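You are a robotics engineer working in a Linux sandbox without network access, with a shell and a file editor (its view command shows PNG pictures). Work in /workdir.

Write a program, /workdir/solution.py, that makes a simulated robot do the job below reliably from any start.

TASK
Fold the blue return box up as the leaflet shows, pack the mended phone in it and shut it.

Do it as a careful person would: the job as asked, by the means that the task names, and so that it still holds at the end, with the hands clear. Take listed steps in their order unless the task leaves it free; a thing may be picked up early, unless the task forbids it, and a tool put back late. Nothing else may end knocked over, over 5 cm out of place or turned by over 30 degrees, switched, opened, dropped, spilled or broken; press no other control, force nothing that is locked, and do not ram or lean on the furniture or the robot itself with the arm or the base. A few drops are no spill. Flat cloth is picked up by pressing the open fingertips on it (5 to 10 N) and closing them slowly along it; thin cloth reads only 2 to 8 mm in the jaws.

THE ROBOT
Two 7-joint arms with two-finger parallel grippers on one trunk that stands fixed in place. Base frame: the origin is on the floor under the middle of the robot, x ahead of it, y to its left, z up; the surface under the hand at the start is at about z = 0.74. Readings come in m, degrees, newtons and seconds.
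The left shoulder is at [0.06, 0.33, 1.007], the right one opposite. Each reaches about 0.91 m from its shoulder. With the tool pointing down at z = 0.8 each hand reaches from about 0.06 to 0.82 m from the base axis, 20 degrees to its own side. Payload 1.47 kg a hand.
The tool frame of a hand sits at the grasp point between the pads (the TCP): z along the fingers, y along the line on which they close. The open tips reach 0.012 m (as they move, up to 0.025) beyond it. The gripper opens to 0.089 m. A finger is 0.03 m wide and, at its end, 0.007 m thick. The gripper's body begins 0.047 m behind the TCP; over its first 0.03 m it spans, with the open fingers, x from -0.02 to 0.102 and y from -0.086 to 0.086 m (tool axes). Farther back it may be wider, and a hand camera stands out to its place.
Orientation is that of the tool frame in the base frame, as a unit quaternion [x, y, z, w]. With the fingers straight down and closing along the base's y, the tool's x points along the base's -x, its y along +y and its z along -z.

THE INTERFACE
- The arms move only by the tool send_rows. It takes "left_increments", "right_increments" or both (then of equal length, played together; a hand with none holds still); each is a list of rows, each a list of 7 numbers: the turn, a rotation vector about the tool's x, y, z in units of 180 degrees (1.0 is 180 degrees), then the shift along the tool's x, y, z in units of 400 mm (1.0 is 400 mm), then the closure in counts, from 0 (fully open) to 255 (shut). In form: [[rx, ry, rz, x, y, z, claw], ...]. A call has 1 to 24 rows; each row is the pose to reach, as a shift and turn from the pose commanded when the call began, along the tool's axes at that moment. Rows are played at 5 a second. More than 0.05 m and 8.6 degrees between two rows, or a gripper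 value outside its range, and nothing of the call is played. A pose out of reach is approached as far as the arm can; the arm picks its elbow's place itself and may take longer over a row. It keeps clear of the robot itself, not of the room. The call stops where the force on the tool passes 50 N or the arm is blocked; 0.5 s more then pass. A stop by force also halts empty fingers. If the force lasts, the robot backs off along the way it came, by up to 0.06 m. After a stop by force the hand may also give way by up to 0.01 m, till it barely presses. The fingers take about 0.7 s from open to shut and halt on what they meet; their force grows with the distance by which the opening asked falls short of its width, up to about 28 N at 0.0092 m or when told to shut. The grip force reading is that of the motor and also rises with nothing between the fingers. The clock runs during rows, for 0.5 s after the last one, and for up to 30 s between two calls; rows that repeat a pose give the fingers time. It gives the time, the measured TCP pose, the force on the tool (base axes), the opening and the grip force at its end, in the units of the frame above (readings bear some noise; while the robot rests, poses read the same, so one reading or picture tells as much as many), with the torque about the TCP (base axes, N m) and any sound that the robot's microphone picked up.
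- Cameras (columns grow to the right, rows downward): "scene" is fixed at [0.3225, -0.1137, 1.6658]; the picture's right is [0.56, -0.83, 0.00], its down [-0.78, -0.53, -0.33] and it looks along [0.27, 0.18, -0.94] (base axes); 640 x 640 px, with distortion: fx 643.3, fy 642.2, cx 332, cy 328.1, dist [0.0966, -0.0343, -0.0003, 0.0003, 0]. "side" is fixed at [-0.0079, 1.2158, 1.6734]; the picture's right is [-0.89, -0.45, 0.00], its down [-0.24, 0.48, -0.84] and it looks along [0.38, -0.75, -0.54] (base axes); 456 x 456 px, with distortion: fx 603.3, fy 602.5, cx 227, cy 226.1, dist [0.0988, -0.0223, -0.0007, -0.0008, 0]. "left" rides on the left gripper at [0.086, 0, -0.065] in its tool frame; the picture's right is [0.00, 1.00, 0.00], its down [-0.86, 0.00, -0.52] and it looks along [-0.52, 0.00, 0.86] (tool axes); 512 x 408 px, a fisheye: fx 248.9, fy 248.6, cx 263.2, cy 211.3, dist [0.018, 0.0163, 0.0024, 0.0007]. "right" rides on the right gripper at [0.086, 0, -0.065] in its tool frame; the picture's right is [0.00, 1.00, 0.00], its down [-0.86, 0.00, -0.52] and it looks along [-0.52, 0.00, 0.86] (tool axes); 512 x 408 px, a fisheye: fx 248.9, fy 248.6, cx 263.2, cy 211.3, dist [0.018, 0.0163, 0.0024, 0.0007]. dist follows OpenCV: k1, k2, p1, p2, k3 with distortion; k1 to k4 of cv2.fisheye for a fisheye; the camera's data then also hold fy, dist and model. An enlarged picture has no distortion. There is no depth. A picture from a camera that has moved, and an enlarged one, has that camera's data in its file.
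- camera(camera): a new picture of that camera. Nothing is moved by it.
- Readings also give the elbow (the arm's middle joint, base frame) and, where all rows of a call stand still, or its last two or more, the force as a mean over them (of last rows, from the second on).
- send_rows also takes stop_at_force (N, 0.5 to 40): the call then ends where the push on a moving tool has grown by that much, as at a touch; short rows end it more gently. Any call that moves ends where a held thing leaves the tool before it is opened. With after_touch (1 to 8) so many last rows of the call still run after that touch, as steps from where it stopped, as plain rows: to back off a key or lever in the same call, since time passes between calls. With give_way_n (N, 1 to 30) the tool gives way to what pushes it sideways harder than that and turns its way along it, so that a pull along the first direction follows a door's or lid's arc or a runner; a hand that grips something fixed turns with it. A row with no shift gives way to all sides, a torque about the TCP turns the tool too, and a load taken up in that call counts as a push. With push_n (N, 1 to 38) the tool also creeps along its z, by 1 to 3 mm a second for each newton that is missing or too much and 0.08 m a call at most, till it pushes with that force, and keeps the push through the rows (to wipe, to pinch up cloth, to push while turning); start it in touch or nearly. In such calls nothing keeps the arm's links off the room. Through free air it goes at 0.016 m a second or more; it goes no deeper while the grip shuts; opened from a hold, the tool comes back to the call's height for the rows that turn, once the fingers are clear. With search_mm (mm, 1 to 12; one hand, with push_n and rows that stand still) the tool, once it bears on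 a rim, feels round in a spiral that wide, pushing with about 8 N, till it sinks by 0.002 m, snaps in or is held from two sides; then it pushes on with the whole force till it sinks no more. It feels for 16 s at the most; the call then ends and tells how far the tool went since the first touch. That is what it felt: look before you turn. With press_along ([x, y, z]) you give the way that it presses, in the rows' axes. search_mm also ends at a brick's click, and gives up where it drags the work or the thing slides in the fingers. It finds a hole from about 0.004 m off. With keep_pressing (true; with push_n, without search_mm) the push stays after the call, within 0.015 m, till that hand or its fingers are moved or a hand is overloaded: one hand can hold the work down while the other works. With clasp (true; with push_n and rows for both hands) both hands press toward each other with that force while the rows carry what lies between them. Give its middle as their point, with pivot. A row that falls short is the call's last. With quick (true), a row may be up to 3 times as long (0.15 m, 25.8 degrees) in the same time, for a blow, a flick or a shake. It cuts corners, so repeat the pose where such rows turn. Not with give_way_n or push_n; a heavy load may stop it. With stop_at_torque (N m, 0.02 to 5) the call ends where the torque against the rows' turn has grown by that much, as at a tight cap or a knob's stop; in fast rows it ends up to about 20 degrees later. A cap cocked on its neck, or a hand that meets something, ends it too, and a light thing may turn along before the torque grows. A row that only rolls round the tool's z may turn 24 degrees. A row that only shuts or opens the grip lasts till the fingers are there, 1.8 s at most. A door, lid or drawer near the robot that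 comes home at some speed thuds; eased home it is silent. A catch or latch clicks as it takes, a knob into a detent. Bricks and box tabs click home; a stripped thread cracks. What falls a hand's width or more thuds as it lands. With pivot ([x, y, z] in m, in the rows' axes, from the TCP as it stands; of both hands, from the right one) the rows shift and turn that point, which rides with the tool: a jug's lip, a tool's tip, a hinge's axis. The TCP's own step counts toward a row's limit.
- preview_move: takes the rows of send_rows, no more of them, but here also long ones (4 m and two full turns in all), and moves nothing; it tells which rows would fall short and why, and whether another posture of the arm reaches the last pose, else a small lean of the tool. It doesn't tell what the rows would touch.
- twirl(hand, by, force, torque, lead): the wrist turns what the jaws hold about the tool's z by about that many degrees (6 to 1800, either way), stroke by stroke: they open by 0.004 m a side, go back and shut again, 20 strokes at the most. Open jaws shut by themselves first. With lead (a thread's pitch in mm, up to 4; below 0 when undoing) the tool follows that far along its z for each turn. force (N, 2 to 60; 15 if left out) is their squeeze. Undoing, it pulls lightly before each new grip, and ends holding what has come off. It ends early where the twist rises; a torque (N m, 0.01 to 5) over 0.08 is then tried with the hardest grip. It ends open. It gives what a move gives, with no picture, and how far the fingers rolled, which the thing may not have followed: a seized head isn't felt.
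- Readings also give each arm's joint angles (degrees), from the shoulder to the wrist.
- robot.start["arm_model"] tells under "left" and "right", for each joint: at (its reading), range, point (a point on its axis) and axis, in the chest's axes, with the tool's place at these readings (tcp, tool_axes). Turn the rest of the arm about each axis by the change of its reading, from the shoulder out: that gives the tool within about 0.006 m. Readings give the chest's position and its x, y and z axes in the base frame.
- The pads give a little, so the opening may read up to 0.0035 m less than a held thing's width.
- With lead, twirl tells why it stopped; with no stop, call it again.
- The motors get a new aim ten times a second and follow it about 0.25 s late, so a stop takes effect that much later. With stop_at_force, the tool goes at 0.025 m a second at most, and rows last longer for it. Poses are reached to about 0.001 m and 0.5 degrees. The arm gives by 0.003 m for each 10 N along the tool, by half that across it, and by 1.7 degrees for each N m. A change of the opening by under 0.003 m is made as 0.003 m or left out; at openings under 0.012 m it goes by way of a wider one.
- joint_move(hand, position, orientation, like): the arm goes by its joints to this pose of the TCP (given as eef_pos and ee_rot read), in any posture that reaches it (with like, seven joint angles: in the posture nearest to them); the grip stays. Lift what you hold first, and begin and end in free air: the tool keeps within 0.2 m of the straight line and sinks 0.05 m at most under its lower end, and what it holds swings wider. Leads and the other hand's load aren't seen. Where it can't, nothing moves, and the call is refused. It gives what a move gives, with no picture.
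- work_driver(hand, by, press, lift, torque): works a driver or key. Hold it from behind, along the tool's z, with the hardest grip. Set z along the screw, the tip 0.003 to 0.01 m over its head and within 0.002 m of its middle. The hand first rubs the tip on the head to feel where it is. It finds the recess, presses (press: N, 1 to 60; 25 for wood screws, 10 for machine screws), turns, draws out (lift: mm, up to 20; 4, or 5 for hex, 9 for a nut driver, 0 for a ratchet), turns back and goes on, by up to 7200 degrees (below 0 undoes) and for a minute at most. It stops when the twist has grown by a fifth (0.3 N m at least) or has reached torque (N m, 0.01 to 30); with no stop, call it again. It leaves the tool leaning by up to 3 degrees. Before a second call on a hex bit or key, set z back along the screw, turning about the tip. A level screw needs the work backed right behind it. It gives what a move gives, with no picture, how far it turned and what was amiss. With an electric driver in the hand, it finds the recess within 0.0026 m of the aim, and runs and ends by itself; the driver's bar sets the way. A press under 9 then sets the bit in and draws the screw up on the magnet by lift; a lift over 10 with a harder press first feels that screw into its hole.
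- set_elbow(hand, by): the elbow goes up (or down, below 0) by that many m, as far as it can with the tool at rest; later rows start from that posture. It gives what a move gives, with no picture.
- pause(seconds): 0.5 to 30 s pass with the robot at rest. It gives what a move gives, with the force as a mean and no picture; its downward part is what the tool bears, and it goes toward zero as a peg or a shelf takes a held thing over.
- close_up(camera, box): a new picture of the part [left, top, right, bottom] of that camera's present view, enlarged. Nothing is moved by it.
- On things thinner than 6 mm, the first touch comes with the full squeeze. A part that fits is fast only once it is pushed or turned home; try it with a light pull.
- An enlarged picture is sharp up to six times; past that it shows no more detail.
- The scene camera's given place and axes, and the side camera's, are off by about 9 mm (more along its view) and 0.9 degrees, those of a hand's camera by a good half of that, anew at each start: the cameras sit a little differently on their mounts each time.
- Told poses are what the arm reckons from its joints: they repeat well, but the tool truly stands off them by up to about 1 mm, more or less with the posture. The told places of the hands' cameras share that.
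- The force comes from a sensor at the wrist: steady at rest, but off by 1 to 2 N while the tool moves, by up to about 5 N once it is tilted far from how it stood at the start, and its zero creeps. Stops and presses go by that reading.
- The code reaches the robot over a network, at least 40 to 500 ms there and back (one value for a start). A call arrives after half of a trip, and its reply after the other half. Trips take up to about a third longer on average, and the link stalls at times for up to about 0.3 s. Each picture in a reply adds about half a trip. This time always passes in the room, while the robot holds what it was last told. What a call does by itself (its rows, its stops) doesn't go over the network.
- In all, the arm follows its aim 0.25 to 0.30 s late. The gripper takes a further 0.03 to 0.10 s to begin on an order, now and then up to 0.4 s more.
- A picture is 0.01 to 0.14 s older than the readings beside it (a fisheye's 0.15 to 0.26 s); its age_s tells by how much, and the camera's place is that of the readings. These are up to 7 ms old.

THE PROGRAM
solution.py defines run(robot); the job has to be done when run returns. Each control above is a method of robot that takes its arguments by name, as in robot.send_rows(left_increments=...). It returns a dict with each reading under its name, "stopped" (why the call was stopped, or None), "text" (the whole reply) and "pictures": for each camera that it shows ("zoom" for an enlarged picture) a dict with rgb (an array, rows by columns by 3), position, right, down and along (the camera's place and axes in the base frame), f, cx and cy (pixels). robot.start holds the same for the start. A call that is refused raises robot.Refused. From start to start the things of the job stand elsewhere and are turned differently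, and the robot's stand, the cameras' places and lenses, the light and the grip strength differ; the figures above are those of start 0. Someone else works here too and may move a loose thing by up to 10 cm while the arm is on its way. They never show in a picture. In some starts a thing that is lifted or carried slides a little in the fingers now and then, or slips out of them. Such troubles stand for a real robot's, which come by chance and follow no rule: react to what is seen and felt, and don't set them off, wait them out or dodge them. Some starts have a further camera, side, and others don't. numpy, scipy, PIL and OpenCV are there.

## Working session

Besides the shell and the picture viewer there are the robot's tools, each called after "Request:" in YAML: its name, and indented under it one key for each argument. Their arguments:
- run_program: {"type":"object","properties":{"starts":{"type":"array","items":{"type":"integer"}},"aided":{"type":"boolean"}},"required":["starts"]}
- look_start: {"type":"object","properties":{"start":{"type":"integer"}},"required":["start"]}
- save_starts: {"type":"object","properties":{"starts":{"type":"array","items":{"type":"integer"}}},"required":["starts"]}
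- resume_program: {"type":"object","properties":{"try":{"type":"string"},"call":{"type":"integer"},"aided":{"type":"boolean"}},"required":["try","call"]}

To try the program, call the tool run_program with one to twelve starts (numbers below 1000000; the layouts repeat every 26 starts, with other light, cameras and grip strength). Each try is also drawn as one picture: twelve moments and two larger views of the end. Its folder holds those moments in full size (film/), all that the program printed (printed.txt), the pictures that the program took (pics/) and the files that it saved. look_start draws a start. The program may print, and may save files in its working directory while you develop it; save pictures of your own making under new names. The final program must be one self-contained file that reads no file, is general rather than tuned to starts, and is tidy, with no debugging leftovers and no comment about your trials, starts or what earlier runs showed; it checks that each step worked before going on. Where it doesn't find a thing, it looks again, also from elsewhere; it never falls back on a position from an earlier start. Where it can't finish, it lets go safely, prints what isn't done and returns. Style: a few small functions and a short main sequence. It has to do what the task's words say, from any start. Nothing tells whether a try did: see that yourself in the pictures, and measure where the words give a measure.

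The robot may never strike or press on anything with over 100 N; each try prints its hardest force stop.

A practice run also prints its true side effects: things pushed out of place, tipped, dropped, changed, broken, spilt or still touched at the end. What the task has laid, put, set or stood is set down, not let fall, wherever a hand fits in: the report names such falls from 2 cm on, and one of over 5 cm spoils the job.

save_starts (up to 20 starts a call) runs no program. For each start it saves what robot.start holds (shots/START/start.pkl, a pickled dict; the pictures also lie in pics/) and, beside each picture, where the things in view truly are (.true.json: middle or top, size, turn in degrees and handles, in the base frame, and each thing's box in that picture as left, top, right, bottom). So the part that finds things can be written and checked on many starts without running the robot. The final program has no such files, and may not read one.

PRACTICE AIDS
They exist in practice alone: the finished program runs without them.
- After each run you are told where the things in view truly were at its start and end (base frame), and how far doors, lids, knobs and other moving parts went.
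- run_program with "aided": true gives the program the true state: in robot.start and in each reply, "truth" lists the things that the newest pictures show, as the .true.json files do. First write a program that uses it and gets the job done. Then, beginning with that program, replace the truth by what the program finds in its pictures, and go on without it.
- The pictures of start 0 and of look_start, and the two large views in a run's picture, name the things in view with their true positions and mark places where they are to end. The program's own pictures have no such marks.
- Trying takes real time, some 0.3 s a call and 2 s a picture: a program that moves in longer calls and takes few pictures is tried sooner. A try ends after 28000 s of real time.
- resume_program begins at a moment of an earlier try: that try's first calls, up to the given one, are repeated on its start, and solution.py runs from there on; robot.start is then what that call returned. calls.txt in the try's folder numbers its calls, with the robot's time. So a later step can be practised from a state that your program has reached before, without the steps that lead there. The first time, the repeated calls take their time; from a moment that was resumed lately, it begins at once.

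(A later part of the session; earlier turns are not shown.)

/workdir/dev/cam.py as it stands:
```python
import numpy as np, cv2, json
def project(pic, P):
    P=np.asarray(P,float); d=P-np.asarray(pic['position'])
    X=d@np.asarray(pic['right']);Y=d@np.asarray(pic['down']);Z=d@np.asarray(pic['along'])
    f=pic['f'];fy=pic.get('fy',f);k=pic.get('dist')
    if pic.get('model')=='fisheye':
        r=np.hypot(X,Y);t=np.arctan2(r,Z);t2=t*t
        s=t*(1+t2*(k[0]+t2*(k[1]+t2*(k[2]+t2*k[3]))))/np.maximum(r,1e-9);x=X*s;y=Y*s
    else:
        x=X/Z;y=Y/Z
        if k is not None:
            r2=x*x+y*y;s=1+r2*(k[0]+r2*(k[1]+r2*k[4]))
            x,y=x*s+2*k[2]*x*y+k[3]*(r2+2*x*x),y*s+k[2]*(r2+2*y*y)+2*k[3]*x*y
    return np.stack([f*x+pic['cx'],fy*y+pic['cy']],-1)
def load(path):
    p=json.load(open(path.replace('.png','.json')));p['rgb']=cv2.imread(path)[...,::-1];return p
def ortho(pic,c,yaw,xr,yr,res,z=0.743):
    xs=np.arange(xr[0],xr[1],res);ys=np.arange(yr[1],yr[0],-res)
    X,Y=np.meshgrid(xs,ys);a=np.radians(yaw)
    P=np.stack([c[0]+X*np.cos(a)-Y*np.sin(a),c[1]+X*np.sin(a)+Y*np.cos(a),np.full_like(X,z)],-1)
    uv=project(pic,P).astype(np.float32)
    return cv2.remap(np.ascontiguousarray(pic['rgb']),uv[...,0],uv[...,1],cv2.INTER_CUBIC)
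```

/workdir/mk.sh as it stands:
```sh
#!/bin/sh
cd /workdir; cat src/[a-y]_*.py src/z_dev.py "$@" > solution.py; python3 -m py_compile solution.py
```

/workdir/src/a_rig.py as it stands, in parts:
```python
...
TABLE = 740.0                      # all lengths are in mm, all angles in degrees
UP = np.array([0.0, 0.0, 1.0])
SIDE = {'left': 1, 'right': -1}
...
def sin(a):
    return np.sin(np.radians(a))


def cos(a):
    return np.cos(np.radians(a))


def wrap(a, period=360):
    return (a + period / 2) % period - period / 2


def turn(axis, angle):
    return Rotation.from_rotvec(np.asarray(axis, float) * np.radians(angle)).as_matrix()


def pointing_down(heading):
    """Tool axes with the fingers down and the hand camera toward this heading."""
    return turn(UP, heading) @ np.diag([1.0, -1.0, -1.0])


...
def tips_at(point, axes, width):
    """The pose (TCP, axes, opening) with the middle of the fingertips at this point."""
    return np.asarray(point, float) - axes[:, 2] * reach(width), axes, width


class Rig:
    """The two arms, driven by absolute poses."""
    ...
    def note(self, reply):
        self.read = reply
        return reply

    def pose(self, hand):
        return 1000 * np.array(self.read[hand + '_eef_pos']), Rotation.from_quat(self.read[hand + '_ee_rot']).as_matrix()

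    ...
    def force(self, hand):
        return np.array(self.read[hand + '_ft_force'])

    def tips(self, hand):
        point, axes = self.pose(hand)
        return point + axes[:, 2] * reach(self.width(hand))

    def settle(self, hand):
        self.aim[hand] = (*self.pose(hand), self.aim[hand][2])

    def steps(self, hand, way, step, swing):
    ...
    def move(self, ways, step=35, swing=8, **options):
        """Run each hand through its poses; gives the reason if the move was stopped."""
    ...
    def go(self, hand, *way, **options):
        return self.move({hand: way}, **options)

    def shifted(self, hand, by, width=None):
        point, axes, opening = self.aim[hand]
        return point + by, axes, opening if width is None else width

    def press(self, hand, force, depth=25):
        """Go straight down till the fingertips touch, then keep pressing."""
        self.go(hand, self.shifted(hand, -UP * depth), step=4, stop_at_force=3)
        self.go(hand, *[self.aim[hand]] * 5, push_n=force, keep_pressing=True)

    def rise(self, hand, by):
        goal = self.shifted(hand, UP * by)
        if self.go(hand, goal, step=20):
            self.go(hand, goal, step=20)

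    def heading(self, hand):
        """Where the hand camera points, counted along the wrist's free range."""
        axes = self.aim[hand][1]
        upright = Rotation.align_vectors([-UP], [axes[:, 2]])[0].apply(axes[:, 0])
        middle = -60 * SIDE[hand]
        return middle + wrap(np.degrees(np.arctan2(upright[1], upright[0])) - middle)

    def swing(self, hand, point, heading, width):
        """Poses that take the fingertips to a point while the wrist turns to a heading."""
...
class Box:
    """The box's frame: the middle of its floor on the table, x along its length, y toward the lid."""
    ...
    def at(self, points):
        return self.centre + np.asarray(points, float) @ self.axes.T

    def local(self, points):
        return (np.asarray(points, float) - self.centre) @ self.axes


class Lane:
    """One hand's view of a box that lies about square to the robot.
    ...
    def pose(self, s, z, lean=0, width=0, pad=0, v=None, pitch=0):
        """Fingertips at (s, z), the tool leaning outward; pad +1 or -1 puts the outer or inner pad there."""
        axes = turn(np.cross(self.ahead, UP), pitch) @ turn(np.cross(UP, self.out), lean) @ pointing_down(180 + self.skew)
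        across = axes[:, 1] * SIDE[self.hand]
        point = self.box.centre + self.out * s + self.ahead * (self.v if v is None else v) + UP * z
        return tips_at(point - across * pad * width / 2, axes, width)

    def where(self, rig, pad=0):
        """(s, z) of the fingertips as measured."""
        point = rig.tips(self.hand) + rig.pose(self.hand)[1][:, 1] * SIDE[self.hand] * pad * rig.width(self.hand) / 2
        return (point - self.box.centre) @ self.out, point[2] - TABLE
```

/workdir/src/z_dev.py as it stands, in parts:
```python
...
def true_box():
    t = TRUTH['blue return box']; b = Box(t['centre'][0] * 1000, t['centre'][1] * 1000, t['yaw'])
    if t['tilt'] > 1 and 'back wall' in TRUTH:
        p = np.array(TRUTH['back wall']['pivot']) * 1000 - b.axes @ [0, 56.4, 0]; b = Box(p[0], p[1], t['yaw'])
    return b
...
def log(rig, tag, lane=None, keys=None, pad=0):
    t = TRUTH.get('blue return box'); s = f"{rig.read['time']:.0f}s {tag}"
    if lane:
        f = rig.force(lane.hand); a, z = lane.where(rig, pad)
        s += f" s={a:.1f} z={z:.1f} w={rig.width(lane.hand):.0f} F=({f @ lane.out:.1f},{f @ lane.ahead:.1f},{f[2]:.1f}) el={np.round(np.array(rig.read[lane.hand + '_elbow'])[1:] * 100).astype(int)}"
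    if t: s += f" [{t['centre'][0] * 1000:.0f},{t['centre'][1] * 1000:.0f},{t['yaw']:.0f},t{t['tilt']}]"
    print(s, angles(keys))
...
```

Request:
run_program:
  starts: [6]
  aided: true

```text
start 6: the program ran to its end; ended at 93 s after 51 calls; force stops 0; side effects: none; picture: runs/023_start6/film.png
truly, at the start (base frame, m): blue return box middle [0.458, 0.104, 0.741], turned -96.0 degrees; mended phone middle [0.56, -0.242, 0.748], turned 41.0 degrees; blue return box inside top [0.462, 0.104, 0.743], turned -96.0 degrees; blue return box left inner wall middle [0.475, 0.28, 0.741], turned to 0.0 degrees (shut 90.0, open 0.0); blue return box left wall top middle [0.473, 0.253, 0.741], turned to 0.0 degrees (shut 90.0, open 0.0); blue return box left outer wall middle [0.47, 0.226, 0.741], turned to 0.0 degrees (shut 90.0, open 0.0); blue return box left back ear middle [0.548, 0.215, 0.741], turned to 0.0 degrees (shut 90.0, open 0.0); blue return box right inner wall middle [0.44, -0.072, 0.741], turned to 0.0 degrees (shut 90.0, open 0.0); blue return box left front ear middle [0.391, 0.231, 0.741], turned to -0.0 degrees (shut 90.0, open 0.0); blue return box left lid wing middle [0.629, 0.192, 0.741], turned to 0.0 degrees (shut 90.0, open 0.0); blue return box right wall top middle [0.443, -0.045, 0.741], turned to 0.0 degrees (shut 90.0, open 0.0); blue return box right outer wall middle [0.445, -0.018, 0.741], turned to 0.0 degrees (shut 90.0, open 0.0); blue return box back wall middle [0.538, 0.096, 0.741], turned to -0.0 degrees (shut 90.0, open 0.0); blue return box right front ear middle [0.367, -0.007, 0.741], turned to -0.0 degrees (shut 90.0, open 0.0); blue return box right back ear middle [0.525, -0.022, 0.741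], turned to 0.0 degrees (shut 90.0, open 0.0); blue return box front wall middle [0.378, 0.112, 0.741], turned to 0.0 degrees (shut 90.0, open 0.0)
truly, at the end (base frame, m): blue return box middle [0.488, 0.006, 0.742], turned -32.0 degrees; mended phone middle [0.56, -0.242, 0.748], turned 41.0 degrees; blue return box inside top [0.49, 0.009, 0.743], turned -32.0 degrees; blue return box front wall middle [0.445, -0.062, 0.742], turned to 0.7 degrees (shut 90.0, open 0.0); blue return box left front ear middle [0.344, 0.002, 0.742], turned to 0.1 degrees (shut 90.0, open 0.0); blue return box right front ear middle [0.546, -0.125, 0.742], turned to 0.0 degrees (shut 90.0, open 0.0); blue return box left outer wall middle [0.384, 0.071, 0.742], turned to 0.6 degrees (shut 90.0, open 0.0); blue return box tuck flap middle [0.612, 0.201, 0.776], turned to -0.0 degrees (shut 90.0, open 0.0); blue return box left wall top middle [0.361, 0.086, 0.742], turned to 0.3 degrees (shut 90.0, open 0.0); blue return box lid middle [0.572, 0.139, 0.762], turned to -1.0 degrees (shut 90.0, open 0.0); blue return box left inner wall middle [0.338, 0.1, 0.743], turned to -0.0 degrees (shut 90.0, open 0.0); blue return box left lid wing middle [0.485, 0.196, 0.762], turned to 0.5 degrees (shut 90.0, open 0.0); blue return box right outer wall middle [0.591, -0.06, 0.742], turned to 0.6 degrees (shut 90.0, open 0.0); blue return box back wall middle [0.531, 0.073, 0.747], turned to 11.9 degrees (shut 90.0, open 0.0); blue return box right wall top middle [0.614, -0.074, 0.742], turned to 0.0 degrees (shut 90.0, open 0.0); blue return box left back ear middle [0.429, 0.136, 0.746], turned to 0.5 degrees (shut 90.0, open 0.0)
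truly, parts that move: blue return box left inner wall turns from 90 (shut) to 0 (open) degrees: 0 at the start, 0 to 0 on the way, -0 at the end; blue return box left wall top turns from 90 (shut) to 0 (open) degrees: 0 at the start, 0 to 0.3 on the way, 0.3 at the end; blue return box left outer wall turns from 90 (shut) to 0 (open) degrees: 0 at the start, 0 to 2 on the way, 0.6 at the end; blue return box left back ear turns from 90 (shut) to 0 (open) degrees: 0 at the start, 0 to 0.6 on the way, 0.5 at the end; blue return box right inner wall turns from 90 (shut) to 0 (open) degrees: 0 at the start, 0 to 0 on the way, 0 at the end; blue return box left front ear turns from 90 (shut) to 0 (open) degrees: -0 at the start, -0 to 0.1 on the way, 0.1 at the end; blue return box left lid wing turns from 90 (shut) to 0 (open) degrees: 0 at the start, 0 to 0.5 on the way, 0.5 at the end; blue return box right wall top turns from 90 (shut) to 0 (open) degrees: 0 at the start, 0 to 0 on the way, 0 at the end
87,10,-32,t0] fw=1 bw=11 l=0 tf=-0
49s hold s=14.8 z=3.2 w=0 F=(4.1,-10.5,30.1) el=[ 47 110] [488,9,-32,t0] fw=1 bw=12 l=0 tf=-0
49s prop s=106.3 z=80.1 w=0 F=(-0.0,0.2,-0.1) el=[-39 128] [488,9,-32,t0] fw=1 bw=12 l=0 tf=-0
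53s push s=92.2 z=17.6 w=0 F=(0.1,0.6,-0.3) el=[-38 124] [488,9,-32,t0] fw=1 bw=12 l=0 tf=-0
54s push s=82.2 z=26.0 w=0 F=(0.0,0.4,-0.2) el=[-37 125] [488,8,-32,t0] fw=1 bw=12 l=0 tf=-0
56s push s=70.1 z=31.9 w=0 F=(0.5,0.4,-0.5) el=[-36 125] [488,8,-32,t0] fw=1 bw=12 l=0 tf=-0
57s push s=57.9 z=33.9 w=0 F=(0.3,0.2,-0.3) el=[-35 125] [488,8,-32,t0] fw=1 bw=12 l=0 tf=-0
59s push s=46.2 z=31.7 w=0 F=(0.1,0.3,-0.4) el=[-34 125] [488,8,-32,t0] fw=1 bw=12 l=0 tf=-0
60s push s=35.9 z=25.9 w=0 F=(0.3,0.2,-0.3) el=[-34 124] [488,8,-32,t0] fw=1 bw=12 l=0 tf=-0
61s push s=28.9 z=17.7 w=0 F=(-0.1,0.5,-0.2) el=[-33 124] [488,8,-32,t0] fw=1 bw=12 l=0 tf=-0
62s push s=25.6 z=12.9 w=0 F=(0.3,0.7,-0.7) el=[-33 123] [488,8,-32,t0] fw=1 bw=12 l=0 tf=-0
63s push s=25.4 z=9.8 w=0 F=(0.2,0.6,-0.3) el=[-33 123] [488,8,-32,t0] fw=1 bw=12 l=0 tf=-0
65s press s=25.0 z=3.3 w=0 F=(11.5,-2.6,27.1) el=[-33 122] [488,8,-32,t0] fw=1 bw=12 l=0 tf=-0
67s left off s=24.0 z=3.2 w=0 F=(8.8,-2.6,24.0) el=[-33 122] [489,9,-32,t0] fw=1 bw=12 l=0 tf=-0
70s behind s=286.1 z=40.0 w=0 F=(0.6,-0.5,0.0) el=[49 91] [489,9,-32,t0] fw=1 bw=12 l=0 tf=-0
71s lid 2 s=252.7 z=39.4 w=0 F=(0.3,-0.2,0.4) el=[50 91] [489,9,-32,t0] fw=1 bw=12 l=-1 tf=-0
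74s lid 20 s=241.5 z=97.0 w=0 F=(0.1,-0.2,0.3) el=[51 95] [489,9,-32,t0] fw=1 bw=12 l=-1 tf=-0
76s lid 45 s=197.4 z=162.9 w=0 F=(0.5,-0.5,0.0) el=[51 98] [489,9,-32,t0] fw=1 bw=12 l=-1 tf=-0
78s lid 68 s=137.0 z=201.2 w=0 F=(0.7,-0.4,-0.1) el=[50 98] [489,9,-32,t0] fw=1 bw=12 l=-1 tf=-0
80s lid 90 s=69.8 z=206.5 w=0 F=(0.6,-0.1,0.3) el=[49 98] [489,9,-32,t0] fw=1 bw=12 l=-1 tf=-0
81s lid 100 s=43.6 z=179.0 w=0 F=(0.5,-0.1,0.7) el=[49 98] [490,9,-32,t0] fw=1 bw=12 l=-1 tf=-0
82s lid 110 s=23.5 z=158.1 w=0 F=(0.4,-0.9,0.2) el=[48 98] [490,9,-32,t0] fw=1 bw=12 l=-1 tf=-0
84s lid 120 s=3.9 z=142.9 w=0 F=(0.6,-0.2,0.1) el=[48 99] [490,9,-32,t0] fw=1 bw=12 l=-1 tf=-0
85s lid 128 s=-11.6 z=132.7 w=0 F=(0.5,-0.4,0.6) el=[ 46 100] [490,9,-32,t0] fw=1 bw=12 l=-1 tf=-0
86s lid 135 s=-24.0 z=122.3 w=0 F=(0.1,-0.3,0.3) el=[ 45 101] [490,9,-32,t0] fw=1 bw=12 l=-1 tf=-0
89s off s=194.6 z=251.3 w=0 F=(0.0,-0.1,0.4) el=[ 49 107] [490,9,-32,t0] fw=1 bw=12 l=-1 tf=-0
93s off s=149.9 z=138.9 w=0 F=(0.3,-0.1,-0.2) el=[-24 129] [488,6,-32,t0] fw=1 bw=12 l=-1 tf=-0
```

```bash
cd /workdir; head -16 runs/023_start6/printed.txt | cut -c1-170; head -9 runs/023_start6/calls.txt
```

```text
14s dragged [486,11,-32,t0] fw=0 bw=-0 l=0 tf=-0
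17s ready s=121.1 z=92.0 w=30 F=(-0.0,0.4,0.1) el=[-32 130] [486,11,-32,t0] fw=0 bw=-0 l=0 tf=0
18s elbow s=121.1 z=92.0 w=30 F=(-0.2,0.3,0.1) el=[-32 130] [486,11,-32,t0] fw=0 bw=-0 l=0 tf=0
23s hold s=84.5 z=2.8 w=0 F=(1.6,-7.7,24.1) el=[ 47 113] [487,10,-32,t0] fw=0 bw=-0 l=0 tf=0
31s caught s=104.4 z=1.3 w=31 F=(6.4,0.7,1.6) el=[-25 128] [487,10,-32,t0] fw=-0 bw=-0 l=0 tf=0
36s lifted s=54.1 z=117.9 w=31 F=(9.6,-0.1,7.1) el=[-30 130] [496,24,-32,t44] fw=6 bw=44 l=0 tf=0
38s away s=87.6 z=133.5 w=30 F=(0.3,0.2,-0.3) el=[-33 130] [488,11,-32,t11] fw=1 bw=11 l=0 tf=0
38s elbow s=87.3 z=133.6 w=30 F=(0.2,0.2,-0.2) el=[-33 130] [488,11,-32,t11] fw=1 bw=11 l=0 tf=0
  STOP stopped in row 6 (right hand): the arm was blocked; the commanded pose is now the measured one
40s free s=118.3 z=84.7 w=0 F=(0.0,0.7,-0.2) el=[-40 129] [488,11,-32,t11] fw=1 bw=11 l=0 tf=0
  STOP stopped in row 3 (right hand): the arm was blocked (forearm on something outside); the commanded pos
42s prop s=106.1 z=79.7 w=0 F=(-0.1,0.4,-0.2) el=[-39 128] [488,11,-32,t11] fw=1 bw=11 l=0 tf=-0
43s left up s=106.0 z=79.9 w=0 F=(0.1,0.3,-0.1) el=[-39 128] [487,10,-32,t0] fw=1 bw=11 l=0 tf=-0
49s hold s=14.8 z=3.2 w=0 F=(4.1,-10.5,30.1) el=[ 47 110] [488,9,-32,t0] fw=1 bw=12 l=0 tf=-0
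49s prop s=106.3 z=80.1 w=0 F=(-0.0,0.2,-0.1) el=[-39 128] [488,9,-32,t0] fw=1 bw=12 l=0 tf=-0
53s push s=92.2 z=17.6 w=0 F=(0.1,0.6,-0.3) el=[-38 124] [488,9,-32,t0] fw=1 bw=12 l=0 tf=-0
1 1.5 s send_rows
2 3.3 s send_rows
3 4.9 s send_rows
4 7.2 s send_rows
5 12.2 s send_rows
6 13.7 s send_rows
7 17.4 s send_rows
8 18.3 s set_elbow
9 20.0 s send_rows
```

```bash
cd /workdir; python3 - <<'EOF'
import cv2,numpy as np,os
I=[]
for f in ['shots/6/pics/000_side.png','shots/14/pics/000_scene.png','shots/16/pics/000_scene.png','shots/6/pics/000_right.png']:
    i=cv2.imread(f); i=cv2.resize(i,(450,450)); I.append((255*(i/255.)**0.7).astype(np.uint8))
cv2.imwrite('dev/v.png',np.hstack(I))
print([s for s in range(26) if os.path.exists(f'shots/{s}/pics/000_side.png')])
import pickle
for s in range(26):
    d=pickle.load(open(f'shots/{s}/start.pkl','rb')); print(s,d['right_elbow'][1],round(d['right_eef_pos'][1],2),end=' | ')
EOF
```

```text
[0, 1, 2, 3, 4, 5, 6, 7, 8, 9, 10, 11, 12, 13, 14, 15, 16, 17, 18, 19, 20, 21, 22, 23, 24, 25]
0 -0.317 -0.22 | 1 -0.365 -0.18 | 2 -0.3219 -0.11 | 3 -0.368 -0.22 | 4 -0.3182 -0.21 | 5 -0.1781 -0.3 | 6 -0.3589 -0.18 | 7 -0.368 -0.15 | 8 -0.367 -0.19 | 9 -0.37 -0.18 | 10 -0.305 -0.12 | 11 -0.3709 -0.17 | 12 -0.484 -0.23 | 13 -0.4048 -0.15 | 14 -0.4079 -0.15 | 15 -0.3659 -0.22 | 16 -0.0848 -0.32 | 17 -0.353 -0.21 | 18 -0.3661 -0.22 | 19 -0.369 -0.18 | 20 -0.367 -0.17 | 21 -0.4571 -0.27 | 22 -0.373 -0.15 | 23 -0.409 -0.25 | 24 -0.365 -0.2 | 25 -0.4171 -0.24 | 
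```

View /workdir/dev/v.png

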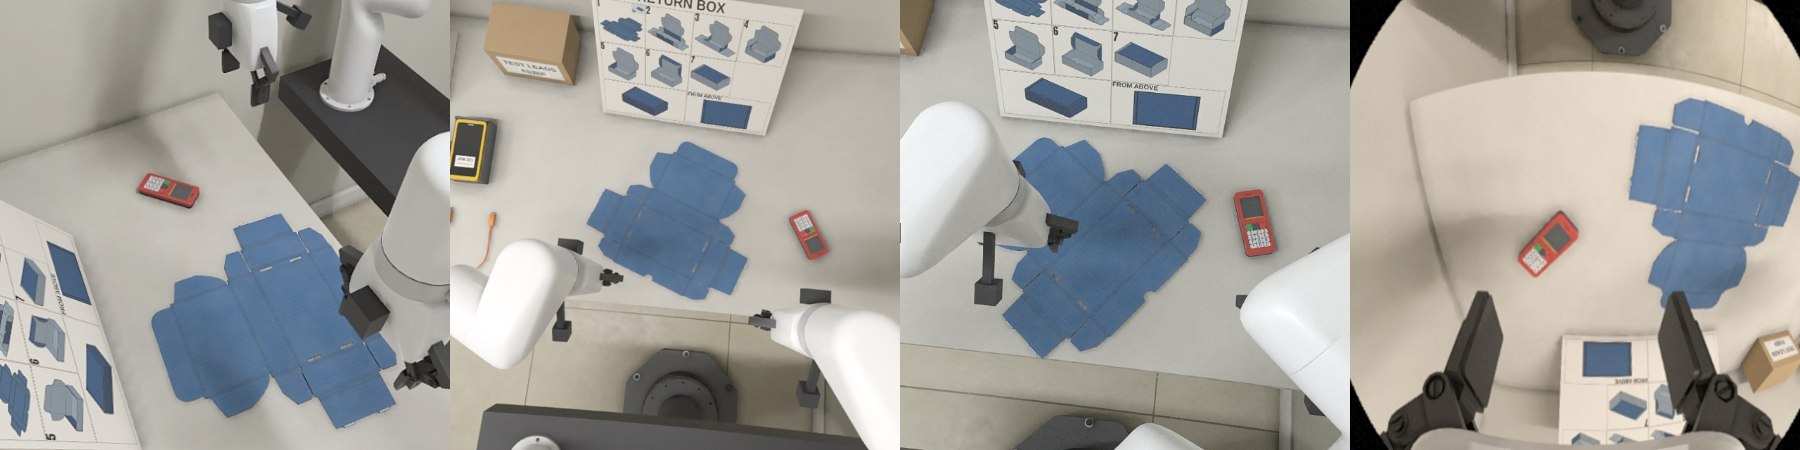

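```bash
cd /workdir; cat > dev/ik.py <<'EOF'
import pickle,sys
exec(open('/workdir/src/a_rig.py').read())
np.set_printoptions(suppress=True,precision=1,linewidth=160)
def fk(m,q):
    R=np.eye(3); t=np.zeros(3); P=[];A=[]
    for a,p,d in zip(m['axis'],1000*np.array(m['point']),np.array(q)-m['at']):
        P.append(R@p+t); A.append(R@a); r=turn(a,d); t=t+R@(p-r@p); R=R@r
    o=np.array([0,0,1007.]); return R@(1000*np.array(m['tcp']))+t+o,R@np.array(m['tool_axes']).T,np.array(P)+o,np.array(A)
def ik(m,q,p,R,n=20):
    q=np.array(q,float)
    for i in range(n):
        t,r,P,A=fk(m,q); J=np.vstack([np.cross(A,t-P).T/1000,A.T])
        e=np.r_[(p-t)/1000,Rotation.from_matrix(R@r.T).as_rotvec()]
        if np.abs(e).max()<1e-5: break
        q+=np.degrees(J.T@np.linalg.solve(J@J.T+1e-5*np.eye(6),e))
    return q
if __name__=='__main__':
    s=pickle.load(open('/workdir/shots/6/start.pkl','rb'))
    class Rb: start=s
    rig=Rig(Rb); m=s['arm_model']['right']; q=m['at']; print(fk(m,q)[2][3],s['right_elbow'],fk(m,q)[1],q)
    R=Lane(Box(486,11,-32),'right',-32)
    for tag,way in (('ready -32 130',[R.pose(121,92,9,30)]),('caught -25 128',[R.pose(104,1,9,30,1)]),('lifted -30 130',[R.pose(54,118,36,30,1)]),('away -33 130',[R.pose(100,125,35,30,1)]),('free -40 129',[R.pose(118,85,35)]),('push -38 124',[R.pose(92,18,35)]),('press -33 122',[R.pose(25,3,35)]),('off -24 129',[R.pose(150,139,0)])):
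        for p,r,w in rig.steps('right',way,10,3): q=ik(m,q,p,r)
        rig.aim['right']=way[-1]; print(tag,fk(m,q)[2][3],q)
EOF
python3 dev/ik.py
```

```text
[  43.4 -359.4 1302.7] [0.0431, -0.3589, 1.3029] [[-1.  0. -0.]
 [ 0.  1. -0.]
 [ 0. -0. -1.]] [38.21, -15.89, -14.16, 125.36, -4.08, 70.15, -153.98]
ready -32 130 [  84.  -315.3 1303.3] [  41.5   -4.8   -5.4  145.     5.5   31.5 -116.4]
caught -25 128 [ 152.5 -250.7 1278.5] [  41.9   14.    -3.   140.9   12.6   16.9 -120.7]
lifted -30 130 [  87.9 -299.6 1301.7] [  33.4   -2.2   11.   144.1   71.2    8.8 -171.9]
away -33 130 [  48.3 -326.4 1304.4] [  31.6  -11.6   10.1  152.4   66.3   12.1 -168.4]
free -40 129 [  70.8 -315.1 1304. ] [  35.    -6.7    6.6  153.4   94.    10.  -197.2]
push -38 124 [ 144.8 -263.9 1284.5] [  35.6   11.     4.8  142.1  125.5   11.4 -231.2]
press -33 122 [ 181.9 -228.  1258.6] [  38.    22.1    5.9  128.6  125.5    8.  -229.1]
off -24 129 [  63.1 -329.9 1304.6] [  37.8   -9.7   -1.9  138.5   -0.4   51.2 -111.8]
```

```bash
cd /workdir; python3 - <<'EOF'
s=open('src/a_rig.py').read()
s=s.replace("pointing_down(180 + self.skew)\n        across = axes[:, 1] * SIDE[self.hand]","pointing_down(self.skew)\n        across = -axes[:, 1] * SIDE[self.hand]")
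s=s.replace("point = rig.tips(self.hand) + rig.pose","point = rig.tips(self.hand) - rig.pose")
s=s.replace("turn(np.cross(self.ahead, UP), pitch)","turn(np.cross(UP, self.ahead), pitch)")
s=s.replace("middle = -60 * SIDE[hand]","middle = -20 * SIDE[hand]")
open('src/a_rig.py','w').write(s)
EOF
cat > dev/ik2.py <<'EOF'
exec(open('/workdir/dev/ik.py').read().split("if __name__")[0])
s=pickle.load(open('/workdir/shots/6/start.pkl','rb'))
class Rb: start=s
for hand,like in (('right',[45,10,-10,110,0,70,0]),('right',[75,25,-45,110,20,70,0]),('left',[-20,10,0,110,0,70,0])):
  m=s['arm_model'][hand]; print(hand,like)
  for c in (380,620):
    rig=Rig(Rb); p,r,w=tips_at([450,SIDE[hand]*220,950],pointing_down(0),0); q=ik(m,like,p,r,60); rig.aim[hand]=(p,r,w); print('  home',fk(m,q)[2][3],q.round())
    R=Lane(Box(c,50,0),hand,-32); T=Lane(Box(max(c-70,480),50,90),hand,0)
    if hand=='right': W=[R.pose(104,1,9,30,1),R.pose(54,118,36,30,1),R.pose(135,60,35),R.pose(25,3,35),T.pose(215,1,9),T.pose(100,60,35),T.pose(0,3,25)]
    else: W=[R.pose(85,3,15),R.pose(15,3,27),R.pose(290,8,35),R.pose(60,180,35),R.pose(-28,100,15),T.pose(215,1,9),T.pose(100,60,35),T.pose(0,3,25)]
    for way in W:
        for p,r,w in rig.steps(hand,[way],10,3): q=ik(m,q,p,r)
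        rig.aim[hand]=way; f=fk(m,q)[2]; print('    ',c,f[3].round(),'wrist',f[5].round(),q.round())
EOF
python3 dev/ik2.py | tr -s ' '
```

```text
right [45, 10, -10, 110, 0, 70, 0]
 home [ 55.4 -356. 1303.4] [ 37. -13. -20. 129. -5. 64. 20.]
 380 [ 126. -257. 1288.] wrist [ 278. -112. 1007.] [ 51. 9. -6. 147. 23. 19. 24.]
 380 [ 66. -331. 1305.] wrist [ 273. -140. 1095.] [ 47. -9. -5. 149. 61. 29. -11.]
 380 [ 80. -329. 1304.] wrist [ 284. -206. 1046.] [ 42. -7. -13. 157. 70. 31. -33.]
 380 [ 143. -235. 1276.] wrist [294. -87. 996.] [ 51. 15. -5. 141. 96. 25. -44.]
 380 [ 172. -243. 1269.] wrist [ 405. -195. 1011.] [ 48. 19. -28. 134. 35. 31. -9.]
 380 [ 166. -262. 1277.] wrist [ 414. -175. 1044.] [ 40. 15. -17. 130. 65. 40. -30.]
 380 [ 190. -189. 1235.] wrist [405. -51. 995.] [ 51. 30. -14. 117. 59. 30. -11.]
 home [ 55.4 -356. 1303.4] [ 37. -13. -20. 129. -5. 64. 20.]
 620 [ 245. -208. 1206.] wrist [ 513. -95. 1009.] [ 36. 38. -11. 99. 23. 41. 11.]
 620 [ 223. -265. 1248.] wrist [ 513. -141. 1094.] [ 21. 26. 2. 103. 47. 47. -9.]
 620 [ 239. -286. 1241.] wrist [ 518. -216. 1040.] [ 14. 28. 0. 109. 51. 46. -24.]
 620 [ 272. -240. 1196.] wrist [ 516. -110. 980.] [ 22. 40. 5. 100. 54. 36. -19.]
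 620 [ 219. -251. 1246.] wrist [ 474. -201. 1010.] [ 31. 27. -15. 119. 27. 35. -5.]
 620 [ 217. -273. 1253.] wrist [ 480. -180. 1040.] [ 20. 24. -1. 116. 55. 41. -24.]
 620 [ 240. -206. 1209.] wrist [474. -60. 991.] [ 35. 37. -3. 104. 45. 33. -4.]
right [75, 25, -45, 110, 20, 70, 0]
 home [ 79.2 -417.3 1290.9] [ 75. -22. -53. 128. -19. 66. 31.]
 380 [ 95. -224. 1283.] wrist [ 273. -95. 1009.] [ 91. 14. -44. 145. 41. 24. 10.]
 380 [ 98. -369. 1300.] wrist [ 272. -150. 1088.] [ 89. -15. -47. 151. 48. 21. -2.]
 380 [ 108. -385. 1295.] wrist [ 279. -215. 1040.] [ 91. -16. -63. 159. 56. 20. -24.]
 380 [ 64. -162. 1253.] wrist [290. -91. 993.] [104. 28. -60. 142. 103. 45. -40.]
 380 [ 125. -119. 1207.] wrist [ 414. -171. 1015.] [ 86. 43. -69. 130. 68. 53. -29.]
 380 [ 129. -167. 1246.] wrist [ 418. -169. 1048.] [ 83. 31. -65. 128. 82. 60. -36.]
 380 [ 119. -102. 1189.] wrist [ 409. -41. 1000.] [ 86. 46. -56. 115. 84. 54. -20.]
 home [ 79.2 -417.3 1290.9] [ 75. -22. -53. 128. -19. 66. 31.]
 620 [ 213. -146. 1183.] wrist [ 512. -78. 1012.] [ 58. 45. -39. 97. 47. 50. -3.]
 620 [ 202. -208. 1239.] wrist [ 515. -134. 1099.] [ 49. 30. -33. 101. 63. 57. -17.]
 620 [ 224. -220. 1229.] wrist [ 523. -209. 1045.] [ 42. 33. -33. 108. 67. 58. -31.]
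 620 [ 240. -173. 1185.] wrist [ 520. -103. 985.] [ 47. 44. -26. 99. 75. 50. -27.]
 620 [ 198. -182. 1225.] wrist [ 478. -183. 1013.] [ 57. 35. -44. 117. 49. 44. -19.]
 620 [ 198. -213. 1244.] wrist [ 484. -174. 1044.] [ 50. 29. -34. 115. 69. 53. -30.]
 620 [ 203. -148. 1194.] wrist [476. -49. 996.] [ 59. 42. -31. 102. 66. 45. -14.]
left [-20, 10, 0, 110, 0, 70, 0]
 home [ 43.3 314.1 1303.8] [ -2. -13. 17. 129. 4. 64. 12.]
 380 [ 108. 301. 1299.] wrist [ 273. 194. 1008.] [ 11. 1. 21. 158. 44. 18. -9.]
 380 [ 138. 289. 1291.] wrist [ 285. 151. 1004.] [ 12. 7. 26. 151. 75. 18. -33.]
 380 [ 127. 358. 1296.] wrist [ 312. 441. 1009.] [-20. 4. -4. 153. 45. 48. -62.]
 380 [ -45. 312. 1285.] wrist [ 275. 249. 1154.] [ -1. -30. 18. 154. 53. 58. -15.]
 380 [ 52. 291. 1302.] wrist [ 276. 115. 1096.] [ -4. -9. 47. 145. 32. 35. 18.]
 380 [ 182. 352. 1278.] wrist [ 404. 306. 1009.] [-21. 15. 26. 139. 6. 26. -1.]
 380 [ 170. 360. 1282.] wrist [ 413. 276. 1043.] [-34. 14. 45. 136. 45. 36. -28.]
 380 [ 230. 320. 1251.] wrist [404. 163. 990.] [ -7. 26. 35. 131. 27. 18. -1.]
 home [ 43.3 314.1 1303.8] [ -2. -13. 17. 129. 4. 64. 12.]
 620 [ 262. 318. 1226.] wrist [ 513. 214. 1003.] [ -1. 33. 18. 111. 8. 34. 7.]
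 620 [ 280. 329. 1208.] wrist [512. 188. 985.] [ -6. 38. 28. 109. 18. 29. -0.]
 620 [ 245. 451. 1207.] wrist [523. 464. 993.] [-40. 39. 29. 107. 22. 49. -31.]
 620 [ 198. 359. 1269.] wrist [ 512. 261. 1146.] [-26. 20. 40. 108. 28. 52. -5.]
 620 [ 250. 300. 1234.] wrist [ 520. 125. 1093.] [ 2. 31. 28. 99. -1. 46. 26.]
 620 [ 226. 364. 1252.] wrist [ 474. 312. 1008.] [-19. 25. 23. 124. -1. 32. 3.]
 620 [ 220. 394. 1249.] wrist [ 477. 289. 1034.] [-34. 28. 45. 123. 28. 36. -16.]
 620 [ 266. 328. 1222.] wrist [474. 172. 986.] [ -7. 35. 32. 117. 14. 25. 6.]
```

```bash
cd /workdir; cat > dev/wall.py <<'EOF'
import sys; sys.path.insert(0,'dev')
from cam import *
import pickle
from scipy.ndimage import gaussian_filter1d as G
for i in range(26):
    s=pickle.load(open(f'shots/{i}/start.pkl','rb')); p=s['pictures']['right']
    o=ortho(p,(0,0),-90,(.3,.7),(.45,.65),0.002,z=0.74).mean(2); pr=np.median(o,0); d=G(pr,1.5)-G(pr,8)
    d[pr<20]=0; k=np.argmin(d[10:-10])+10
    print(i,'%.2f'%-(.3+k*.002),'(%.0f)'%d[k],end=' | ')
EOF
python3 dev/wall.py
```

```text
0 -0.55 (-25) | 1 -0.49 (-15) | 2 -0.48 (-14) | 3 -0.50 (-19) | 4 -0.54 (-22) | 5 -0.50 (-28) | 6 -0.49 (-18) | 7 -0.48 (-19) | 8 -0.50 (-17) | 9 -0.39 (-29) | 10 -0.48 (-20) | 11 -0.48 (-19) | 12 -0.60 (-14) | 13 -0.54 (-18) | 14 -0.54 (-17) | 15 -0.48 (-17) | 16 -0.55 (-22) | 17 -0.49 (-21) | 18 -0.49 (-16) | 19 -0.38 (-32) | 20 -0.48 (-15) | 21 -0.60 (-16) | 22 -0.49 (-17) | 23 -0.53 (-19) | 24 -0.49 (-18) | 25 -0.59 (-15) | 
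```

```bash
cd /workdir; cat >> src/a_rig.py <<'EOF'


def park(rig, hand):
    """Bring a hand to its own side, high up, with the elbow up and the wrist in mid range."""
    point, axes, _ = tips_at([450, 230 * SIDE[hand], TABLE + 230], pointing_down(0), 0)
    like = np.array([-35, -10, 10, 125, 0, 65, -20]) * [SIDE[hand], 1, SIDE[hand], 1, 1, 1, SIDE[hand]]
    rig.note(rig.robot.joint_move(hand=hand, position=(point / 1000).tolist(), like=like.tolist(),
                                  orientation=Rotation.from_matrix(axes).as_quat().tolist()))
    rig.settle(hand)
EOF
cat > dev/d1.py <<'EOF'

def carried(box, goal, point, n=10):
    by = wrap(goal.yaw - box.yaw); mid = np.array([0, 45, 0]); out = []
    for k in np.linspace(0, 1, n + 1)[1:]:
        now = Box(0, 0, box.yaw + by * k)
        out.append((now.at(point) + box.at(mid) * (1 - k) + goal.at(mid) * k - now.at(mid), by * k))
    return out
def drag(rig, grips, box, goal, w, F, heading, step=15, chunks=1):
    rig.move({h: rig.swing(h, box.at((*g, 100)), heading, w) for h, g in grips.items()})
    rig.move({h: [tips_at(box.at((*g, 14)), pointing_down(heading), w)] for h, g in grips.items()}, step=25)
    for h in grips: rig.press(h, F)
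    ways = {h: [tips_at(p, pointing_down(heading + a), w) for p, a in carried(box, goal, (*g, rig.tips(h)[2] - TABLE))] for h, g in grips.items()}
    for i in range(0, 10, 10 // chunks):
        rig.move({h: v[i:i + 10 // chunks] for h, v in ways.items()}, step=step, swing=6, push_n=F)
        log(rig, f'   F={[rig.force(h) for h in grips]} z={[round(rig.tips(h)[2] - TABLE, 1) for h in grips]}', None, 'x')
    for h in grips: rig.rise(h, 60)
    log(rig, f'goal {goal.centre[:2]} {goal.yaw}', None, 'x')
def about(box, by, dx=0, dy=0):
    c = box.at((0, 45, 0)); n = Box(0, 0, box.yaw + by); p = c - n.at((0, 45, 0)); return Box(p[0] + dx, p[1] + dy, box.yaw + by)
def run(robot):
    rig = Rig(robot)
    for h in SIDE: park(rig, h); print(rig.read[h + '_joint angles'], rig.read[h + '_elbow'])
    b = true_box(); drag(rig, {'left': (0, 0)}, b, about(b, 0, 15, -60), 50, 10, 0)
    b = true_box(); drag(rig, {'left': (-177, 0)}, b, about(b, 48), 75, 15, -96, chunks=2)
    b = true_box(); drag(rig, {'left': (-177, 0)}, b, about(b, -48), 0, 15, 0, chunks=1)
    b = true_box(); g = lambda a: b.local(b.at((0, 45, 0)) + 125 * np.array([cos(a), sin(a), 0]))[:2]
    drag(rig, {'left': g(60), 'right': g(-120)}, b, about(b, 60), 0, 12, 0, chunks=1)
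    b = true_box(); drag(rig, {'left': g(65), 'right': g(-115)}, b, Box(500, 50, 0), 0, 20, 0, chunks=1)
EOF
./mk.sh dev/d1.py
```

```text
(no output)
```

Request:
run_program:
  starts: [6]
  aided: true

```text
start 6: the program ran to its end; ended at 78 s after 40 calls; force stops 1, the hardest at 50 N; side effects: none; picture: runs/024_start6/film.png
truly, at the start (base frame, m): blue return box middle [0.458, 0.104, 0.741], turned -96.0 degrees; mended phone middle [0.56, -0.242, 0.748], turned 41.0 degrees; blue return box inside top [0.462, 0.104, 0.743], turned -96.0 degrees; blue return box left inner wall middle [0.475, 0.28, 0.741], turned to 0.0 degrees (shut 90.0, open 0.0); blue return box left wall top middle [0.473, 0.253, 0.741], turned to 0.0 degrees (shut 90.0, open 0.0); blue return box left outer wall middle [0.47, 0.226, 0.741], turned to 0.0 degrees (shut 90.0, open 0.0); blue return box left back ear middle [0.548, 0.215, 0.741], turned to 0.0 degrees (shut 90.0, open 0.0); blue return box right inner wall middle [0.44, -0.072, 0.741], turned to 0.0 degrees (shut 90.0, open 0.0); blue return box left front ear middle [0.391, 0.231, 0.741], turned to -0.0 degrees (shut 90.0, open 0.0); blue return box left lid wing middle [0.629, 0.192, 0.741], turned to 0.0 degrees (shut 90.0, open 0.0); blue return box right wall top middle [0.443, -0.045, 0.741], turned to 0.0 degrees (shut 90.0, open 0.0); blue return box right outer wall middle [0.445, -0.018, 0.741], turned to 0.0 degrees (shut 90.0, open 0.0); blue return box back wall middle [0.538, 0.096, 0.741], turned to -0.0 degrees (shut 90.0, open 0.0); blue return box right front ear middle [0.367, -0.007, 0.741], turned to -0.0 degrees (shut 90.0, open 0.0); blue return box right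 back ear middle [0.525, -0.022, 0.741], turned to 0.0 degrees (shut 90.0, open 0.0); blue return box front wall middle [0.378, 0.112, 0.741], turned to 0.0 degrees (shut 90.0, open 0.0)
truly, at the end (base frame, m): blue return box middle [0.546, 0.026, 0.742], turned -29.0 degrees; mended phone middle [0.56, -0.242, 0.748], turned 41.0 degrees; blue return box inside top [0.548, 0.03, 0.743], turned -29.0 degrees; blue return box front wall middle [0.507, -0.044, 0.742], turned to 0.0 degrees (shut 90.0, open 0.0); blue return box lid middle [0.624, 0.166, 0.741], turned to 0.1 degrees (shut 90.0, open 0.0); blue return box left lid wing middle [0.534, 0.218, 0.742], turned to 0.6 degrees (shut 90.0, open 0.0); blue return box tuck flap middle [0.66, 0.231, 0.742], turned to 0.5 degrees (shut 90.0, open 0.0); blue return box back wall middle [0.585, 0.097, 0.742], turned to -0.1 degrees (shut 90.0, open 0.0); blue return box right front ear middle [0.611, -0.101, 0.742], turned to 0.1 degrees (shut 90.0, open 0.0); blue return box left back ear middle [0.48, 0.154, 0.742], turned to 0.5 degrees (shut 90.0, open 0.0); blue return box right outer wall middle [0.653, -0.033, 0.742], turned to 0.0 degrees (shut 90.0, open 0.0); blue return box left front ear middle [0.403, 0.015, 0.742], turned to 0.9 degrees (shut 90.0, open 0.0); blue return box right lid wing middle [0.715, 0.116, 0.742], turned to 0.4 degrees (shut 90.0, open 0.0); blue return box right wall top middle [0.677, -0.047, 0.742], turned to 0.4 degrees (shut 90.0, open 0.0); blue return box left outer wall middle [0.439, 0.086, 0.742], turned to 0.7 degrees (shut 90.0, open 0.0); blue return box right inner wall middle [0.7, -0.06, 0.742], turned to 0.0 degrees (shut 90.0, open 0.0)
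truly, parts that move: blue return box left inner wall turns from 90 (shut) to 0 (open) degrees: 0 at the start, 0 to 0.3 on the way, 0.1 at the end; blue return box left wall top turns from 90 (shut) to 0 (open) degrees: 0 at the start, -0.2 to 0 on the way, -0.1 at the end; blue return box left outer wall turns from 90 (shut) to 0 (open) degrees: 0 at the start, -0.1 to 0.7 on the way, 0.7 at the end; blue return box left back ear turns from 90 (shut) to 0 (open) degrees: 0 at the start, 0 to 0.5 on the way, 0.5 at the end; blue return box right inner wall turns from 90 (shut) to 0 (open) degrees: 0 at the start, 0 to 0 on the way, 0 at the end; blue return box left front ear turns from 90 (shut) to 0 (open) degrees: -0 at the start, -0 to 0.9 on the way, 0.9 at the end; blue return box left lid wing turns from 90 (shut) to 0 (open) degrees: 0 at the start, 0 to 0.6 on the way, 0.6 at the end; blue return box right wall top turns from 90 (shut) to 0 (open) degrees: 0 at the start, 0 to 0.4 on the way, 0.4 at the end
[-23.2, -16.9, 34.1, 126.5, 9.9, 68.0, 6.1] [0.032, 0.286, 1.3001]
[28.5, -14.1, -13.0, 126.7, -3.1, 67.2, 17.1] [0.0462, -0.3511, 1.3039]
18s    F=[array([-2.1,  3.7, 10.7])] z=[np.float64(3.2)] [470,69,-94,t0] 
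  STOP stopped in row 3 (left hand): the held thing left the tool; the commanded pose is now the measured o
20s goal [473.  44.] -96.0 [470,69,-94,t0] 
  STOP stopped in row 4 (left hand): the held thing left the tool; the commanded pose is now the measured o
29s    F=[array([0. , 0.1, 0.2])] z=[np.float64(4.8)] [474,65,-91,t0] 
33s    F=[array([ 2.8,  3.6, 15.8])] z=[np.float64(1.7)] [477,29,-60,t0] 
34s goal [482.5  34.6] -46.0 [476,29,-59,t0] 
45s    F=[array([-4.7,  0.6, 13.6])] z=[np.float64(2.6)] [524,49,-87,t0] 
47s goal [471.5  65.3] -107.0 [524,49,-87,t0] 
61s    F=[array([ 4.8,  2.8, 13.4]), array([-4.3, -2.3, 12. ])] z=[np.float64(2.5), np.float64(2.5)] [549,16,-37,t0] 
64s goal [548.5  11.3] -27.0 [548,15,-37,t0] 
  STOP stopped in row 8 (left hand): the force on the tool passed its limit at 50 N (the readings are from 
75s    F=[array([-0.3,  0.5,  0.6]), array([-0.2,  0.6,  1. ])] z=[np.float64(3.2), np.float64(2.8)] [546,26,-29,t0] 
78s goal [500.  50.] 0 [546,26,-29,t0]
```

```bash
cd /workdir; python3 - <<'EOF'
s=open('dev/d1.py').read()
s=s[:s.index('def drag')]+'''def drag(rig, grips, box, goal, w, depth, heading, step=15, pitch=0):
    O = lambda a: pointing_down(heading + a) @ turn([0, 1, 0], pitch)
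    rig.move({h: rig.swing(h, box.at((*g, 60)), heading, w) for h, g in grips.items()})
    rig.move({h: [tips_at(box.at((*g, 14 + abs(pitch) * .25)), O(0), w)] for h, g in grips.items()}, step=25)
    Z = {}
    for h in grips: rig.go(h, rig.shifted(h, -UP * 20), step=4, stop_at_force=2); Z[h] = rig.tips(h)[2] - TABLE - depth
    rig.move({h: [tips_at(box.at((*g, Z[h])), O(0), w)] * 2 for h, g in grips.items()})
    ways = {h: [tips_at(p, O(a), w) for p, a in carried(box, goal, (*g, Z[h]), 5)] for h, g in grips.items()}
    rig.move(ways, step=step, swing=8)
    F = [rig.force(h) for h in grips]
    for h in grips: rig.rise(h, 40)
    log(rig, f'F={F} from {box.centre[:2]} {box.yaw} goal {goal.centre[:2]} {goal.yaw}', None, 'x')
'''+s[s.index('def about'):s.index('def run')]+'''def run(robot):
    rig = Rig(robot)
    for h in SIDE: park(rig, h)
    b = true_box(); R = Lane(b, 'right', 0)
    for s, v in ((170, 130), (0, 0)):
      for lean in (0, 27):
        rig.go('right', R.pose(s, 40, lean, v=v)); rig.go('right', R.pose(s, 12, lean, v=v)); rig.go('right', R.pose(s, -5, lean, v=v), step=3, stop_at_force=2); out = []
        for i in range(4):
            out.append(f"{R.where(rig)[1]:.1f}@{rig.force('right')[2]:.0f}"); rig.go('right', *[rig.shifted('right', -UP * 4)] * 3)
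        print(s, lean, out); rig.rise('right', 40)
    park(rig, 'right')
    b = true_box(); drag(rig, {'left': (0, 0)}, b, about(b, 0, 15, -60), 0, 2.5, 0)
    b = true_box(); drag(rig, {'left': (0, 0)}, b, about(b, 0, 0, 60), 0, 2.5, 0, pitch=12)
    b = true_box(); drag(rig, {'left': (0, 0)}, b, about(b, 0, 0, -60), 70, 2.5, 0, step=30)
    b = true_box(); g = lambda a: b.local(b.at((0, 45, 0)) + 125 * np.array([cos(a), sin(a), 0]))[:2]
    drag(rig, {'left': g(60), 'right': g(-120)}, b, about(b, 60), 0, 2.5, 0)
    b = true_box(); drag(rig, {'left': g(120), 'right': g(-60)}, b, about(b, -60), 0, 2.5, 0, pitch=12)
    b = true_box(); drag(rig, {'left': g(60), 'right': g(-120)}, b, about(b, 60), 0, 1, 0, step=30)
    b = true_box(); drag(rig, {'left': g(65), 'right': g(-115)}, b, Box(500, 50, 0), 0, 2.5, 0)
'''
open('dev/d1.py','w').write(s)
EOF
./mk.sh dev/d1.py
```

```text
(no output)
```

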